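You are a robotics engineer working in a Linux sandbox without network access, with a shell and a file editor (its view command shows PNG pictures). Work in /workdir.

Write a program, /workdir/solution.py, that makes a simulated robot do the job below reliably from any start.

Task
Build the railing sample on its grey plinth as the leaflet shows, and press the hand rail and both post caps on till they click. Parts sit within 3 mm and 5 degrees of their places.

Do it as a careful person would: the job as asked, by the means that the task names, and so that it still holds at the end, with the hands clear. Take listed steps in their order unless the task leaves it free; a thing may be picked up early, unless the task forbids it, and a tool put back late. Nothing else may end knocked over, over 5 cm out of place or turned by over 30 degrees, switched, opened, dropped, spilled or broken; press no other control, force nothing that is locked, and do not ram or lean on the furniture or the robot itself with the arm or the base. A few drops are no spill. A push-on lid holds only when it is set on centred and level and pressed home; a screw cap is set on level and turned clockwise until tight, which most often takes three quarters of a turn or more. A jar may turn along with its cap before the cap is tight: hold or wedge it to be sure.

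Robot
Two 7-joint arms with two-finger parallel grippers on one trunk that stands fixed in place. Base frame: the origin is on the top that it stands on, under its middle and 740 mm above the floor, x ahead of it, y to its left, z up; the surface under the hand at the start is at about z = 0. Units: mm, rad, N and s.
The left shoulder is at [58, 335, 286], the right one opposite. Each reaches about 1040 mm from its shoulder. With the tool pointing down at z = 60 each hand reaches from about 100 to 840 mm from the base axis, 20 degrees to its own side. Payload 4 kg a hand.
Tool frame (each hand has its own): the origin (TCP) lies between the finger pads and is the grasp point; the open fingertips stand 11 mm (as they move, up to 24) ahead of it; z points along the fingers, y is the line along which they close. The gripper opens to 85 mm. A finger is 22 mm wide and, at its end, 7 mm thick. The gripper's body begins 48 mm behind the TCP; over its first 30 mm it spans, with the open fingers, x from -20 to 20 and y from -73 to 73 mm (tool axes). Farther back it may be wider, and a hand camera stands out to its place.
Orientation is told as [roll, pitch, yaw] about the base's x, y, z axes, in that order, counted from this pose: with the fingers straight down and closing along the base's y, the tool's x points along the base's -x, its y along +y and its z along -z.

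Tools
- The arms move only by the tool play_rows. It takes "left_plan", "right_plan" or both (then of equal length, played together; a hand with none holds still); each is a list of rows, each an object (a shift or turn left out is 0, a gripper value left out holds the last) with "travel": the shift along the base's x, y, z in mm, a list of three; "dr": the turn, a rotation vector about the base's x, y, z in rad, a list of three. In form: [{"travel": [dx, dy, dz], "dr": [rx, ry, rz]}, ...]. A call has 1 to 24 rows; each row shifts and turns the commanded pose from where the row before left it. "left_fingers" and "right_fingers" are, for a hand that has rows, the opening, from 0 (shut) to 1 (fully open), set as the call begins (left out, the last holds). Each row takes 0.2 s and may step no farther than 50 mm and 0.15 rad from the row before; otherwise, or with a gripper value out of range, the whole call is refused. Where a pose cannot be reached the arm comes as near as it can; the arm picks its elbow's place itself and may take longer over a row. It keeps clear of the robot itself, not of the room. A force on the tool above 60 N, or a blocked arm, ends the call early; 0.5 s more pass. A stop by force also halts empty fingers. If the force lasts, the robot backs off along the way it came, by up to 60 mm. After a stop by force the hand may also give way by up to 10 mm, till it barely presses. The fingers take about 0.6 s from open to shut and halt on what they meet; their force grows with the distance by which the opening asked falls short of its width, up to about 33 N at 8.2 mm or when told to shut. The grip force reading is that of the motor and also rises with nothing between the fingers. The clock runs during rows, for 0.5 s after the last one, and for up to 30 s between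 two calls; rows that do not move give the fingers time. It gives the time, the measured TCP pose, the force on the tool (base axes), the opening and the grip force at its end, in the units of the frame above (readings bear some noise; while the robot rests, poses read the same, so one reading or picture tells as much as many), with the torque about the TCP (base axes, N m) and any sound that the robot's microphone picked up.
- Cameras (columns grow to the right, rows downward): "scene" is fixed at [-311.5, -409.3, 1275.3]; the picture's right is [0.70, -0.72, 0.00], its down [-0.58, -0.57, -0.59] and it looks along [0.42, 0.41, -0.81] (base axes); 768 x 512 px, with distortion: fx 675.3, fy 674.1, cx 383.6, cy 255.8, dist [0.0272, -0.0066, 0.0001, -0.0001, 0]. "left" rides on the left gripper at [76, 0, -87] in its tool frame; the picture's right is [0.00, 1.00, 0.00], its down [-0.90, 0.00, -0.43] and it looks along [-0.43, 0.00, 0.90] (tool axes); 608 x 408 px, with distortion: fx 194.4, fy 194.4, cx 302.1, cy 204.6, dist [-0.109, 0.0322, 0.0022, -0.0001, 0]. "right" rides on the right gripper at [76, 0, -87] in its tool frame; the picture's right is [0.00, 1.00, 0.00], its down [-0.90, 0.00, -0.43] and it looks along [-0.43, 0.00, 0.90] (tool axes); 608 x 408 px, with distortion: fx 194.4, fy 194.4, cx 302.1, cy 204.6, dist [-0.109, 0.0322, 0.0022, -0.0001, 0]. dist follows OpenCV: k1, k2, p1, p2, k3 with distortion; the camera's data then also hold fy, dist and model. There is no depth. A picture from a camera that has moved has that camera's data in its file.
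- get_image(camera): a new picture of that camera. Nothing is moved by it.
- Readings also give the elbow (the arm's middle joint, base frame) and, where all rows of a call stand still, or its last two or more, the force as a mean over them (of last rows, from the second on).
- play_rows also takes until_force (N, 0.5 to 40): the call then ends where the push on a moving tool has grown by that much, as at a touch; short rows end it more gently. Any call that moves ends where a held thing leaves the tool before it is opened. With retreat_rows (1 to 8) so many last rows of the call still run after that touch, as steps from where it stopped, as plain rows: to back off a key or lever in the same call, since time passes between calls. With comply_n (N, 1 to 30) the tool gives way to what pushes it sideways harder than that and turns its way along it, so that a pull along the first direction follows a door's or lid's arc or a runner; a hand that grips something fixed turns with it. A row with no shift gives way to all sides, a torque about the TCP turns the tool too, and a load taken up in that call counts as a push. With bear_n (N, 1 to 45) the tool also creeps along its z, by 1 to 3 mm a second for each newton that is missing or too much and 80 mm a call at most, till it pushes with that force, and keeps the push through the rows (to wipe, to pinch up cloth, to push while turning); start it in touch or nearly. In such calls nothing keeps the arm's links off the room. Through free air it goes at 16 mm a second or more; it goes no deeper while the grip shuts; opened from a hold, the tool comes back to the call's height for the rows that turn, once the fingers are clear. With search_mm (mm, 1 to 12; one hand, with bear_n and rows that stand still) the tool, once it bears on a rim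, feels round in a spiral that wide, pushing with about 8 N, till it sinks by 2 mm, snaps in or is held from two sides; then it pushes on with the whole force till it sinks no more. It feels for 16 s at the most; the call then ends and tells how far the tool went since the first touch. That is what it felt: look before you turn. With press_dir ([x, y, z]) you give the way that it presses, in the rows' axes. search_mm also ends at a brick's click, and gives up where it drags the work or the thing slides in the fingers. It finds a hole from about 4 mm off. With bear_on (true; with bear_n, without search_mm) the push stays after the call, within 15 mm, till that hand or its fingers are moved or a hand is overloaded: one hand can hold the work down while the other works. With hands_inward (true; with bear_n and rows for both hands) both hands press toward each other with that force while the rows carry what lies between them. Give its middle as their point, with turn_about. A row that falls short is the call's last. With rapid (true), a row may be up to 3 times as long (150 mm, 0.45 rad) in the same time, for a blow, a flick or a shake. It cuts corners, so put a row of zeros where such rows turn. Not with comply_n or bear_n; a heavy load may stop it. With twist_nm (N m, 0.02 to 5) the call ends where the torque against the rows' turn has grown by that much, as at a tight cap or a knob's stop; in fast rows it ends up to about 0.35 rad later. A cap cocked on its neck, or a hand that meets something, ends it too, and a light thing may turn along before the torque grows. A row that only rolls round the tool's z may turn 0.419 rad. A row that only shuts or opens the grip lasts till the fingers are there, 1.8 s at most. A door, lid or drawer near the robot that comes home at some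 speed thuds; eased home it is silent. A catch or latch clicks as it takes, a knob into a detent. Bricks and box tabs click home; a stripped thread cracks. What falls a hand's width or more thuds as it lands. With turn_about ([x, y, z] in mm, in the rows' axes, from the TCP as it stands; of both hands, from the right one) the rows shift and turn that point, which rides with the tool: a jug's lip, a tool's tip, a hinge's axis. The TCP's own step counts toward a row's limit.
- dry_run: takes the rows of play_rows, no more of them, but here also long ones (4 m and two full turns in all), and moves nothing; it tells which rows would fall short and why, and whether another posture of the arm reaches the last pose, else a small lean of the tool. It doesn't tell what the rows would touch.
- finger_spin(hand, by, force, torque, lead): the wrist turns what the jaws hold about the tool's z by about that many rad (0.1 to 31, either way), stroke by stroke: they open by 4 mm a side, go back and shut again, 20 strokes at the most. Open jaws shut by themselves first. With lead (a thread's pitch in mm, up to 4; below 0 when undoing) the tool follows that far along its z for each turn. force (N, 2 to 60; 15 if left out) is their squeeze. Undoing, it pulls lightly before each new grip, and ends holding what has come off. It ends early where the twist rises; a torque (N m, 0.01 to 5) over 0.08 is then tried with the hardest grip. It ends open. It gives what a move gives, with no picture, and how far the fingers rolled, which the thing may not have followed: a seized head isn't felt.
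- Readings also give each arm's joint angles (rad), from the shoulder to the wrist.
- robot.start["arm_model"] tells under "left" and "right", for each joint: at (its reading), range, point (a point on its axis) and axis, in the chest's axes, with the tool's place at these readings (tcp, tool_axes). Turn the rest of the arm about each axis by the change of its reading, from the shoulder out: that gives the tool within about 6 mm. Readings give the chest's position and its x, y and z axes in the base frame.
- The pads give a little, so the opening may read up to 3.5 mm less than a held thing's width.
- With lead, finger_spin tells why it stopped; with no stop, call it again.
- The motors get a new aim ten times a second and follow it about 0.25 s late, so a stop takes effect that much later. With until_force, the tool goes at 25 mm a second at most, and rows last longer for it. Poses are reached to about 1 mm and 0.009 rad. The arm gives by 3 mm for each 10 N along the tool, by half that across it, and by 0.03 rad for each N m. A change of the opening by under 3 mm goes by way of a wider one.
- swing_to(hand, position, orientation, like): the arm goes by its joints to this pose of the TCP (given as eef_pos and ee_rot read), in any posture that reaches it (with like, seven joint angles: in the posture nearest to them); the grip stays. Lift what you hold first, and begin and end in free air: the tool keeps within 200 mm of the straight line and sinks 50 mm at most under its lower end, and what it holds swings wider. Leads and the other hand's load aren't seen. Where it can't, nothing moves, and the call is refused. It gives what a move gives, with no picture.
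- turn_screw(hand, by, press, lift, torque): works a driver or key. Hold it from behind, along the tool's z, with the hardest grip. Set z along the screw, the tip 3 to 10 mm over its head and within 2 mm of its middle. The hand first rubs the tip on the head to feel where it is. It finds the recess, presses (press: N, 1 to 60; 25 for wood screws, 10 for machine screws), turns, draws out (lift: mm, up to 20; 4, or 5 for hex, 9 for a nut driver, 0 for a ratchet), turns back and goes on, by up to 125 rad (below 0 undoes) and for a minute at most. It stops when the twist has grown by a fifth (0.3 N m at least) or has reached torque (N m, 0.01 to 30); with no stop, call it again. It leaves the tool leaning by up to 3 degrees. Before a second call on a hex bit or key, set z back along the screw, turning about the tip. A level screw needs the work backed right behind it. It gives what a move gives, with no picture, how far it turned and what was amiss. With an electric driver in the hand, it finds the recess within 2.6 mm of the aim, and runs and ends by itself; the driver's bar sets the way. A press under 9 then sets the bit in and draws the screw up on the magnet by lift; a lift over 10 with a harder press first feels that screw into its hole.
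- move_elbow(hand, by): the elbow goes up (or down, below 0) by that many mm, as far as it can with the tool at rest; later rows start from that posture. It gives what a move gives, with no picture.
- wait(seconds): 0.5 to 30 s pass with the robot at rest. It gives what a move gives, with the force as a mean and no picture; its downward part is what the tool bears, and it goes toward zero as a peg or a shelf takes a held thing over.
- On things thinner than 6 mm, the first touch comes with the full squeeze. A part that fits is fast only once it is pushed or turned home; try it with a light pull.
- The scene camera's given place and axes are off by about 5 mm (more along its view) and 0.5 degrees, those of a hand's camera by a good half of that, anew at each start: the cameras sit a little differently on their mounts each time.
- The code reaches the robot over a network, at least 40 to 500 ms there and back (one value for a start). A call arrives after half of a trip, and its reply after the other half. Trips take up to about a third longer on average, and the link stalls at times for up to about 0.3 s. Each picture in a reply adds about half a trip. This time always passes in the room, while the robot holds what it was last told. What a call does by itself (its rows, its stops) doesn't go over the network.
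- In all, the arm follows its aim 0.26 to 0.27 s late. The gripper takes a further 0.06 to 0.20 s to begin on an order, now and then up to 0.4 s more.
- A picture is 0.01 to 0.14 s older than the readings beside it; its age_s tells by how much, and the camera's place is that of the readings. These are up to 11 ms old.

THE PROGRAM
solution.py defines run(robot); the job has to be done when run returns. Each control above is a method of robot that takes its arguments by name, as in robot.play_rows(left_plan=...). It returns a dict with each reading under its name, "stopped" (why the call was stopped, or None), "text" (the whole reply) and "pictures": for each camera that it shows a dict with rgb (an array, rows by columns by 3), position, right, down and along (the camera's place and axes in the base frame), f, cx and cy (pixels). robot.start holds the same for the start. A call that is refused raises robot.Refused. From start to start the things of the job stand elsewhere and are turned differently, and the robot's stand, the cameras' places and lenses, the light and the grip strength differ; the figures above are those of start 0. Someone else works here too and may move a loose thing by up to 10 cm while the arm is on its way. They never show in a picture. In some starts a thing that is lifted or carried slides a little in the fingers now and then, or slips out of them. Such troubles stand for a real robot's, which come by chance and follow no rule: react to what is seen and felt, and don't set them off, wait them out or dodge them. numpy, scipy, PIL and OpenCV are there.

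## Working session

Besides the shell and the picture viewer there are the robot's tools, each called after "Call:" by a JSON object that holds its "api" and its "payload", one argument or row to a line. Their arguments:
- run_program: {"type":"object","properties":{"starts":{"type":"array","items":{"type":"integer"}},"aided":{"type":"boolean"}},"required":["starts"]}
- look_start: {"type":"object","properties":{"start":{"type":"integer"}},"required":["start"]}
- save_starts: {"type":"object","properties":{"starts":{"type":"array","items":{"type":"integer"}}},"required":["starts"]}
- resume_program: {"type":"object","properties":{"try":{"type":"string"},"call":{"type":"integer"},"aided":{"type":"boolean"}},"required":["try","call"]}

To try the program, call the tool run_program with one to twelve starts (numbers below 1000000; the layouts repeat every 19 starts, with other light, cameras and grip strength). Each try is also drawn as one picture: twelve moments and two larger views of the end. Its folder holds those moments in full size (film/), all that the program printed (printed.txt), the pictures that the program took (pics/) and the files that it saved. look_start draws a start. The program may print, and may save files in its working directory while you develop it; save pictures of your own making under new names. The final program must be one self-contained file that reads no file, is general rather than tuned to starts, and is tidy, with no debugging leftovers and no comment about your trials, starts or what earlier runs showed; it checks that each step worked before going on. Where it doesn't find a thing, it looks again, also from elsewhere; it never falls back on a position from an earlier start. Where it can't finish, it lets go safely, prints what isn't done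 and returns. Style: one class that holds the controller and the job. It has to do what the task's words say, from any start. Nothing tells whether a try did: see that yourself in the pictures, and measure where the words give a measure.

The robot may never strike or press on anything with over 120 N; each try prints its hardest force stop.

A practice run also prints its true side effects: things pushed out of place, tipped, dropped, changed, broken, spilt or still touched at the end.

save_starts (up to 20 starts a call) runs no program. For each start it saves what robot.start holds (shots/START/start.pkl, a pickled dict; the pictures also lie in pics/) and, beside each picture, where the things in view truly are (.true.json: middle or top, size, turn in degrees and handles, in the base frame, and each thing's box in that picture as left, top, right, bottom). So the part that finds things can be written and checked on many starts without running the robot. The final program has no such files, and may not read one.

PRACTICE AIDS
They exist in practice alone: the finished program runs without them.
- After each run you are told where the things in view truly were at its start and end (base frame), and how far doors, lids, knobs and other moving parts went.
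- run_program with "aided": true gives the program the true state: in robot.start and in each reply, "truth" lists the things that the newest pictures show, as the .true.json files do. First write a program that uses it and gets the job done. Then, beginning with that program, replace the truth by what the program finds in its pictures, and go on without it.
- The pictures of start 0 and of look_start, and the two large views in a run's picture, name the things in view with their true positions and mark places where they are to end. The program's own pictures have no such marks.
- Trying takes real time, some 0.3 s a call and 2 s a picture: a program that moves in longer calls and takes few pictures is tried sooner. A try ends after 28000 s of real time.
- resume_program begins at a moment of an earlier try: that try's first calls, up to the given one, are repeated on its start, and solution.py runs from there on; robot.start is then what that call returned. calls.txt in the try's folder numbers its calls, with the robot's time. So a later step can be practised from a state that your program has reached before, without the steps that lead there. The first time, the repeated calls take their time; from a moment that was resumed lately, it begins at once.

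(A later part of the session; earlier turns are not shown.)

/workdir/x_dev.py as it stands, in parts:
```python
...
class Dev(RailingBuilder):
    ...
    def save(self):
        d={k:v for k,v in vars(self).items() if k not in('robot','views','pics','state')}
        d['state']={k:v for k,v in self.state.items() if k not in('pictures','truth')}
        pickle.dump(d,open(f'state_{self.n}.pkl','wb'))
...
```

View /workdir/runs/029_start94/film.png

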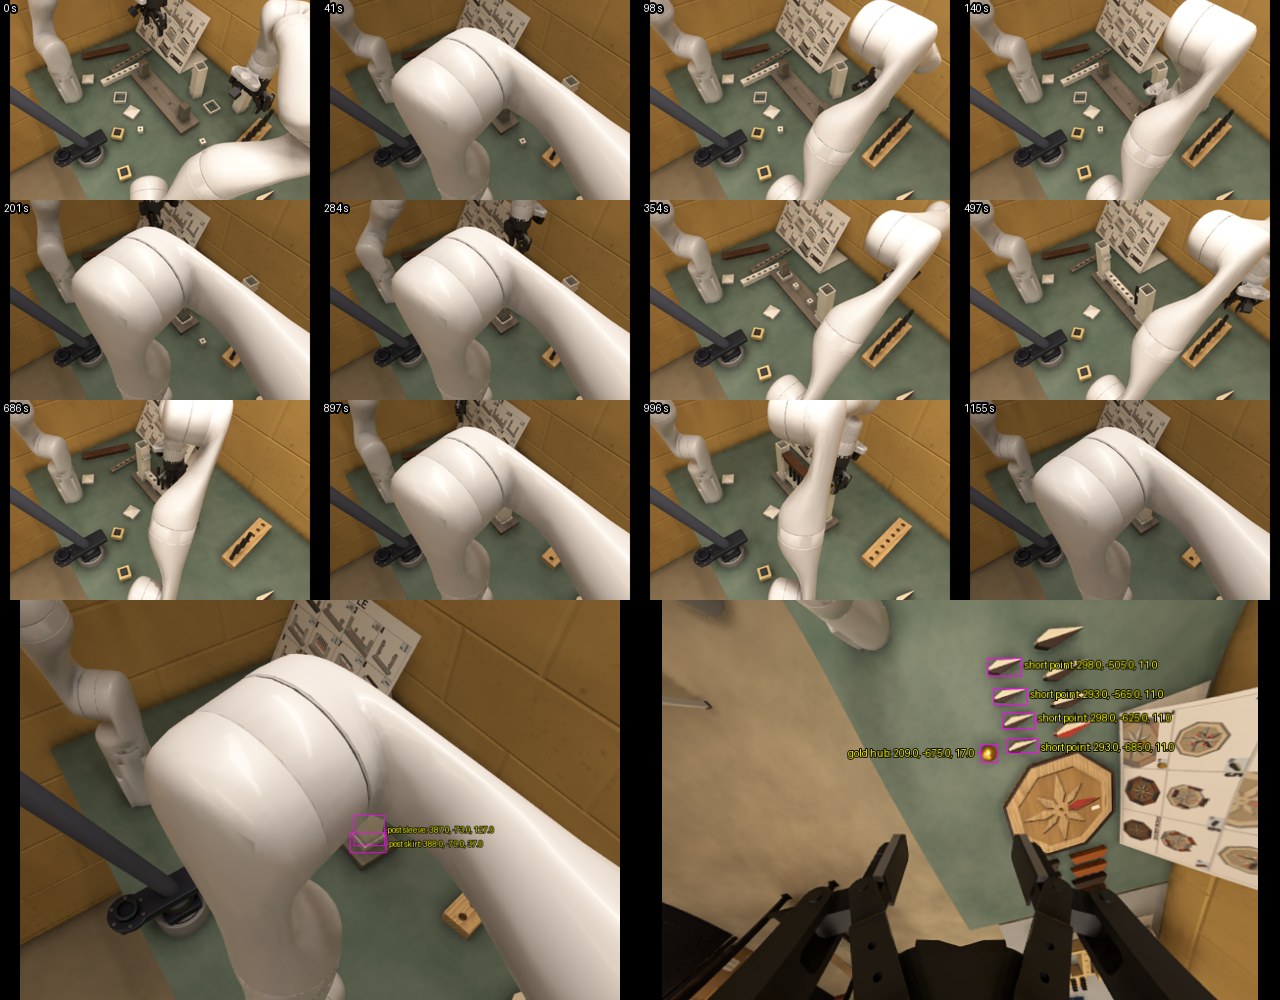

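```bash
cd /workdir && ls runs/029_start94/pics | tail -12; cat runs/029_start94/printed.txt; tail -15 runs/029_start94/calls.txt; cat src/i_handle.py
```

```text
629_right.json
629_right.png
637_right.json
637_right.png
642_left.json
642_left.png
648_left.json
648_left.png
655_left.json
655_left.png
663_left.json
663_left.png
Trying again: the baluster slipped out of the fingers.
Trying again: the baluster slipped out of the fingers.
The railing is built.
598 1127.3 s play_rows
599 1130.3 s swing_to
600 1133.1 s swing_to
601 1135.6 s swing_to
602 1135.9 s get_image
603 1137.6 s play_rows
604 1138.7 s play_rows
605 1139.7 s play_rows
606 1142.6 s play_rows
607 1144.5 s play_rows
608 1145.7 s play_rows
609 1147.7 s play_rows
610 1148.0 s get_image
611 1149.5 s play_rows
612 1154.5 s swing_to

    # ------------------------------------------------------------------------ picking up

    def pick_up(self, plan):
        """Look at the part from over it, grip it and lift it off."""
        hand, thing, grasp, tool = plan.hand, plan.thing, plan.grasp, plan.pick.tools[-1]
        thing.pose, self.width = plan.frame, grip_width(thing.kind, grasp)
        self.fingers(hand, plan.pick.opening)
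        tips = heights_of(placed(finger_boxes(plan.pick.opening), tool))[0]
        clear = min(heights_of(boxes_of([thing]))[1] - tips, 45) + 8
        self.approach(hand, raised(tool, clear + (70 if "rail" in thing.kind else 6)))
        found = self.locate(thing, self.snap(hand))
        if found is None:
            self.lose(thing)
            self.mirages.append(thing.pose)
            raise Trouble(f"the {thing.kind} is not where it was")
        thing.pose = found
        if distance(found, plan.frame) > 12:
            raise Trouble(f"the {thing.kind} has been moved")
        tool = self.grip_frame(thing) @ grasp
        self.settle(hand, raised(tool, clear))
        if (self.slide(hand, tool, step=4, until_force=5) or self.force(hand) > 4
                or abs(self.fingers(hand, 0) - self.width) > 2.5):
            self.lose(thing)
            self.fingers(hand, plan.pick.opening)
            raise Trouble(f"the fingers did not get round the {thing.kind}")
        off = inverse(self.tool(hand)) @ thing.pose @ grasp  # the pads leave only a shift and a turn in their plane
        off = pose(off[:3, 3] * (1, 0, 1), turn(turn_between(np.eye(4), off) * (0, 1, 0)))
        self.held, self.in_hand, self.clicked = thing, off @ inverse(grasp), False
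        view, tool = self.snap(hand), self.tool(hand)
        seen = self.fit(thing, view, (1, 0.5, 1, 0.01, 0.02, 0.01), self.others(thing), tool[:3, :3], (3, 2, 2))
        self.gripped = self.in_hand
        self.misread = np.eye(4) if seen is None else inverse(tool) @ seen @ inverse(self.in_hand)
        self.marks = landmarks(view, self.as_seen(), self.others(thing))
        if self.slide(hand, raised(self.aim[hand], 14), step=4, until_force=15):
            raise Trouble(f"the {thing.kind} cannot be lifted")

    def as_seen(self):
        """The held part where the camera should see it."""
        return changed(self.held, pose=self.tool(self.hand) @ self.misread @ self.in_hand)

    def seen_slid(self, view, swivelled):
        """The held part's pose in the view, if it has slid straight down, or also swivelled between the pads."""
        tool, thing = self.tool(self.hand), self.as_seen()
        drops = np.arange(-3, headroom(thing.kind), 3)
        slides, doubt, axes = [(0, drop, 0) for drop in drops], (0.3, 0.3, 4, 0.003, 0.003, 0.003), np.eye(3)
        if swivelled:
            slides = [(side, drop, 0) for side in (-6, 0, 6) for drop in drops[1::3]]
            slides += [(0, drop, angle) for angle in (-0.3, -0.2, -0.1, 0.1, 0.2, 0.3) for drop in drops[1::2]]
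            doubt, axes = (4, 0.5, 4, 0.01, 0.08, 0.01), tool[:3, :3]
        starts = [raised(tool @ pose((side, 0, 0), turn((0, angle, 0))) @ self.misread @ self.gripped, -drop)
                  for side, drop, angle in slides]
        return self.fit(thing, view, doubt, self.others(self.held), axes, starts=starts)

    def check_hold(self, view):
        """Allow for what the held part has slid in the fingers: tell whether it has, or None if it does not show."""
        if self.marks and still_there(view, self.marks) > 0.68:
            return False
        tool, others, best = self.tool(self.hand), self.others(self.held), self.as_seen()
        old, slid = evidence(best, [view], others), None
        for found in (self.seen_slid(view, swivelled) for swivelled in (False, True)):
            if found is not None:
                new, slid = evidence(changed(best, pose=found), [view], others), bool(slid)
                if new.support > old.support + 0.1 and new.support * new.seen > 1.05 * old.support * old.seen:
                    best.pose, old, slid = found, new, True
        if slid:
            self.in_hand, self.marks = inverse(tool @ self.misread) @ best.pose, landmarks(view, best, others)
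            self.held.pose = tool @ self.in_hand
        return slid

    def hold_is_poor(self):
        """Whether the held part has slid halfway out of the fingers, or hangs askew in them."""
        thing, gripped = self.held, self.tool(self.hand) @ self.gripped
        drop = gripped[2, 3] - thing.pose[2, 3]
        skew = apply(raised(gripped, -drop), thing.shape.points) - apply(thing.pose, thing.shape.points)
        overlap = height_of(thing.kind) - HOLDS[thing.kind][1]
        return drop > overlap / 2 or np.linalg.norm(skew, axis=1).max() > 8

    def trust_hold(self, view):
        """Tell whether the part has slid a little in the fingers; one that has slid far is to be gripped anew."""
        slid = self.check_hold(view)
        if (slid is None or self.hold_is_poor()) and self.regrips < 2:
            self.regrips += 1
            raise Trouble(f"the {self.held.kind} has slid in the fingers")
        return slid

    def drag(self, plan):
        """Draw a part into the open, where the fingers can get round it."""
        hand, thing, (_, start, end) = plan.hand, plan.thing, plan.leg.tools
        self.failed.append(end)
        self.park(other_hand(hand), plan.room)
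        self.fingers(hand, 0)
        self.approach(hand, raised(start, 24))
        self.lose(thing, nudged(thing.pose, (end - start)[:3, 3]))
        if self.slide(hand, start, step=2, until_force=4):
            self.slide(hand, raised(self.tool(hand), -2))
        self.slide(hand, nudged(self.aim[hand], (end - start)[:3, 3]), step=4, until_force=15)

    # ------------------------------------------------------------------------ setting on

    def take_aim(self, seat, thorough):
        """Look at the held part and at what it is to be set on."""
        view, host = self.snap(self.hand), seat.host
        self.trust_hold(view)
        if self.follow_build(view, thorough):
            view = self.snap(self.hand)
            self.trust_hold(view)
        if host.kind != "plinth":
            found = self.fit(host, view, (1, 1, 0.1, 0.002, 0.002, 0.01), self.others(host), reaches=(3, 2, 2))
            host.pose = host.pose if found is None else found
        seat.pose = host.pose @ seat.offset

    def shift_part(self, goal, step, force):
        """Move the held part towards a pose; tell whether it met that much resistance."""
        return self.slide(self.hand, goal @ inverse(self.in_hand), step, until_force=force)

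    def feel_down(self, seat, height):
        """Lower the held part slowly till it bears: a rail more gently, lest a touch at its end swivel it."""
        return self.shift_part(over_seat(seat, height), *((0.7, 2) if "rail" in self.held.kind else (1.7, 5)))

    def height_over(self, seat):
        return self.held.pose[2, 3] - seat.pose[2, 3]

    def lower(self, seat):
        """Bring the held part down till it bears, slowly wherever it has to enter."""
        first, last = seat.entries[0] - 8, seat.entries[-1] + 5
        if self.height_over(seat) > first > last and self.feel_down(seat, first):
            return
        if self.height_over(seat) > last + 3 and self.shift_part(over_seat(seat, last), 5, 5):
            return
        self.feel_down(seat, -6)

    def probe(self, seat):
        """Try round about the place where the held part is blocked; tell whether it has found its way on."""
        blocked, aimed = self.height_over(seat), seat.pose
        ring = [(1, 0), (-1, 0), (0, 1), (0, -1), (0.7, 0.7), (-0.7, -0.7), (0.7, -0.7), (-0.7, 0.7)]
        for radius, (x, y) in itertools.product((1.3, 2.6), ring):
            seat.pose = aimed @ pose((radius * x, radius * y, 0))
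            self.shift_part(over_seat(seat, blocked + 2.5), 1.5, 4)
            self.feel_down(seat, blocked - 6)
            if self.clicked or self.height_over(seat) < blocked - 2.5:
                return True
        seat.pose = aimed
        return False

    def press_home(self, seat):
        """Push the held part home: lightly, or harder and harder till it clicks; tell whether it is home."""
        snaps = self.held.kind in SNAPPING
        for force in (12, 18, 25) if snaps else (10,):
            self.shift_part(over_seat(seat, -force / 2 - 6), 1.5, force)
            if self.clicked:
                break
        return self.clicked or not snaps

    def insert(self, seat):
        """Set the held part on from just over its seat, and push it home; tell whether it got there."""
        self.settle(self.hand, over_seat(seat, seat.entries[0] + 6) @ inverse(self.in_hand))
        for _ in range(5):
            self.lower(seat)
            if self.clicked or self.height_over(seat) < (4.5 if self.held.kind in SNAPPING else 2.5):
                return self.press_home(seat)
            if not (self.trust_hold(self.snap(self.hand)) or self.probe(seat)):
                break
        return self.clicked

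    def turn_in(self, seat, height, yaw):
        """Turn a rail that hangs askew between the posts into line, shifted lengthwise if one of its ends catches."""
        aimed = seat.pose
        for shift in (0, 1.5, -1.5, 3, -3):
            seat.pose = aimed @ pose((shift, 0, 0))
            self.settle(self.hand, over_seat(seat, height, yaw) @ inverse(self.in_hand))
            if not self.shift_part(over_seat(seat, height), 4, 4):
                return True
            self.shift_part(over_seat(seat, height, yaw), 4, 8)
        return False

    def back_out(self, seat, way):
        """Take the held part back along its way in, from its present height on."""
        for step in itertools.dropwhile(lambda step: step[0] < self.height_over(seat) + 3, way[::-1]):
            self.shift_part(over_seat(seat, *step), 5, 8)

    def work_in(self, seat, way):
        """Take the held part from over its seat along its way in; back out if it does not get home."""
        try:
            if len(way) > 1 and self.height_over(seat) > way[1][0] + 20:
                self.shift_part(over_seat(seat, *way[1]), 6, 4)
            for thorough in (False, True):
                self.take_aim(seat, thorough)
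                if (len(way) == 1 or self.turn_in(seat, *way[1])) and self.insert(seat):
                    return
                blocked = self.height_over(seat)
                self.back_out(seat, way[1:] or way)
            for skirt in self.all_of("skirt") if self.held.kind == "sleeve" and blocked < 25 else ():
                skirt.built &= distance(skirt.pose, seat.pose) > 20  # it is in the way, and has to be set anew
            raise Trouble(f"the {self.held.kind} does not go on")
        except Trouble:
            if self.held is not None:
                self.back_out(seat, way)
            raise

    def let_go(self, plan):
        """Open the fingers, draw back, and see where the part has stayed."""
        thing, self.held = self.held, None
        self.fingers(plan.hand, plan.put.opening)
        self.withdraw(plan.hand, 60)
        thing.pose, others = plan.seat.pose, self.others(thing)
        view = self.sight(thing, others, 45 if thing.kind == "skirt" else 12, self.snap(plan.hand))
        found = self.fit(thing, view, IN_SEAT, others) if plan.seat.host else self.locate(thing, view)
        if found is None:
            self.lose(thing)
            raise Trouble(f"the {thing.kind} did not stay where it was set")
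        thing.pose = found
        return view

    def set_on(self, plan):
        """Carry the held part to its seat, set it on, let go, and see that it sits right."""
        thing, seat = self.held, plan.seat
        if math.dist(middle_of(thing)[:2], seat.pose[:2, 3]) < 10:
            self.shift_part(over_seat(seat, *plan.way[-1]), 5, 8)
        else:
            self.bring(over_seat(seat, *plan.way[0]))
        self.work_in(seat, plan.way)
        view = self.let_go(plan)
        self.follow_build(view)
        home = seat.host.pose @ seat.offset
        off = inverse(home) @ thing.pose
        if not (self.clicked or -5 < off[2, 3] < 3.5 and math.hypot(*off[:2, 3]) < 5 and off[2, 2] > math.cos(0.075)):
            raise Trouble(f"the {thing.kind} does not sit right")
        thing.pose, thing.built, self.clicked, self.regrips = home, True, False, 0

    def set_down(self, plan):
        """Carry the held part to a spare place, lower it till it bears, and let go."""
        try:
            self.bring(over_seat(plan.seat, *plan.way[0]))
        except Trouble:
            self.bad_spots.append(plan.seat.pose[:2, 3])
            raise
        if self.check_hold(self.snap(plan.hand)):
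            self.shift_part(over_seat(plan.seat, *plan.way[0]), 4, 5)
        self.shift_part(over_seat(plan.seat, -20), 2.5, 5)
        (self.tip_over if abs(self.tool(plan.hand)[2, 1]) > 0.7 else self.let_go)(plan)

    def tip_over(self, plan):
        """Let a rail that stands on an edge tip over, and draw the fingers out from under it."""
        thing, self.held, self.rolling = self.held, None, self.held.pose[:3, 2]
        self.lose(thing)
        self.fingers(plan.hand, plan.put.opening)
        self.slide(plan.hand, self.aim[plan.hand] @ pose((0, 0, -25)), step=3)
        raise Trouble(f"the {thing.kind} had to be rolled over")

    # ------------------------------------------------------------------------ the job

    def open_seats(self, kind):
        """The seats for this kind of part that are ready and still empty."""
        seats = [final_seat(kind, host, pose((x, 0, z), yaw=yaw), entries)
                 for part, host_kind, places, entries in STEPS if part == kind for x, z, yaw in places
                 for host in self.all_of(host_kind) if host.built or host_kind == "plinth"]
        return [seat for seat in seats
                if not any(thing.built and distance(thing.pose, seat.pose) < 12 for thing in self.all_of(kind))]

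    def seat_of(self, thing):
        """The open seat in or on which a part lies, if any."""
        upright = max((thing.pose @ change)[2, 2] for change in symmetries(thing.kind))
        for seat in self.open_seats(thing.kind):
            offset = middle_of(thing) - middle_of(changed(thing, pose=seat.pose))
            if math.hypot(*offset[:2]) < 7 and -4 < offset[2] < seat.entries[0] + 18 and upright > 0.8:
                return seat
        return None

    def carry(self, plan):
        """Do one plan, and remember the tool's pose at which it went wrong, if it does."""
        leg = plan.pick
        try:
            self.park(other_hand(plan.hand), plan.room)
            self.pick_up(plan)
            leg = plan.put
            (self.set_on if plan.seat.host else self.set_down)(plan)
        except Trouble:
            self.failed.append(leg.tools[-1])
            raise

    def put_down(self):
        """Set the held part, if there is one, down on a free place; a rail is then to be measured anew."""
        if thing := self.held:
            plan = self.plan_put_down()
            if plan is None:
                raise Trouble(f"there is no room to put the {thing.kind} down")
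            self.set_down(plan)
            if is_long(thing):
                self.lose(thing)

    def recover(self):
        """Get the hand empty and clear, and find out how things stand."""
        self.put_down()
        self.withdraw(self.hand, 45)
        if self.doubtful:
            self.look_again()

    def add_part(self, kind):
        """Set one part of this kind on, or bring it to where it can be taken from; one on the plinth comes first."""
        things, seats = [thing for thing in self.all_of(kind) if not thing.built], self.open_seats(kind)
        if not things:
            self.doubtful = self.doubtful or [seats[0].pose[:2, 3]]
            raise Trouble(f"no {kind} is to be found")
        things = [thing for thing in things if clearance(boxes_of([thing]), boxes_of(self.built())) < 10][:1] or things
        seat = self.seat_of(things[0])
        if seat and self.clicked:
            things[0].pose, things[0].built, self.clicked = seat.pose, True, False
        elif plan := (self.plan_roll(things[0]) or self.plan(things, [seat] if seat else seats)
                      or self.plan_clearing(things[0]) or self.plan_stopover(things, seats)):
            self.carry(plan)
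        elif plan := self.plan_drag(things[0]):
            self.drag(plan)
            raise Trouble(f"the {kind} had to be drawn into the open")
        else:
            self.mirages.append(things[0].pose)
            self.lose(things[0])
            raise Trouble(f"no grasp suits the {kind}")

    def build(self):
        """Look the table over and go through the leaflet's steps; after a mishap, recover and try again."""
        troubles, kind, unsettled = collections.Counter(), "plinth", False
        while kind:
            try:
                if kind == "plinth":
                    self.survey()
                elif unsettled:
                    self.recover()
                else:
                    self.add_part(kind)
                kind, unsettled = next((part for part, *_ in STEPS if self.open_seats(part)), None), False
            except (Trouble, self.robot.Refused) as trouble:
                troubles[kind] += 1
                unsettled = True
                if troubles[kind] > (2 if kind == "plinth" else 12 + 2 * KIT[kind][0]):
                    raise
                print(f"Trying again: {trouble}.")

    def stand_clear(self):
        """Let go of what is still held, on a support, and take both hands away from the work."""
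        hand = self.hand
        with contextlib.suppress(Trouble, self.robot.Refused):
            self.put_down()
        if self.held is not None:
            self.held = None
            self.slide(hand, raised(self.tool(hand), 20 - self.tool(hand)[2, 3]), step=5, until_force=4)
            self.fingers(hand, self.width + 10)
        with contextlib.suppress(Trouble, self.robot.Refused):
            self.withdraw(hand, 30)
            self.park(hand)

    def do_job(self):
        try:
            self.build()
        except (Trouble, self.robot.Refused) as trouble:
            print(f"Giving up: {trouble}.")
        finally:
            self.stand_clear()
        placed_kinds = [thing.kind for thing in self.things if thing.built]
        undone = [f"{KIT[kind][0] - placed_kinds.count(kind)} x {kind}" for kind, *_ in STEPS
                  if placed_kinds.count(kind) < KIT[kind][0]]
        print("Not set on: " + ", ".join(undone) + "." if undone else "The railing is built.")


def run(robot):
    RailingBuilder(robot).do_job()
```

```bash
cd /workdir && python - <<'E'
from PIL import Image, ImageDraw
import glob
ims=[]
for s in range(92,104):
    p=sorted(glob.glob(f'runs/029_start{s}/pics/*.png'), key=lambda f:int(f.split('/')[-1].split('_')[0]))
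    im=Image.open(p[-1]).convert('RGB').resize((608,408)); ImageDraw.Draw(im).text((5,5),f'{s} {p[-1].split("/")[-1]}',fill='yellow'); ims.append(im)
W=Image.new('RGB',(608*3,408*4))
for i,im in enumerate(ims): W.paste(im,(608*(i%3),408*(i//3)))
W.save('chk_last.png')
ims=[]
for s in range(92,104):
    p=sorted(glob.glob(f'runs/029_start{s}/film/*.png'))
    im=Image.open(p[-1]).convert('RGB'); im=im.resize((600,400)); ImageDraw.Draw(im).text((5,5),f'{s}',fill='yellow'); ims.append(im)
W=Image.new('RGB',(600*3,400*4))
for i,im in enumerate(ims): W.paste(im,(600*(i%3),400*(i//3)))
W.save('chk_end.png')
E
for s in $(seq 92 103); do echo -n "$s: "; grep -c -i "snap" runs/029_start$s/calls.txt; done; head -5 runs/029_start92/calls.txt
```

```text
92: 0
93: 0
94: 0
95: 0
96: 0
97: 0
98: 0
99: 0
100: 0
101: 0
102: 0
103: 0
1 1.7 s play_rows
2 2.8 s play_rows
3 11.9 s swing_to
4 16.2 s swing_to
5 16.6 s get_image
```

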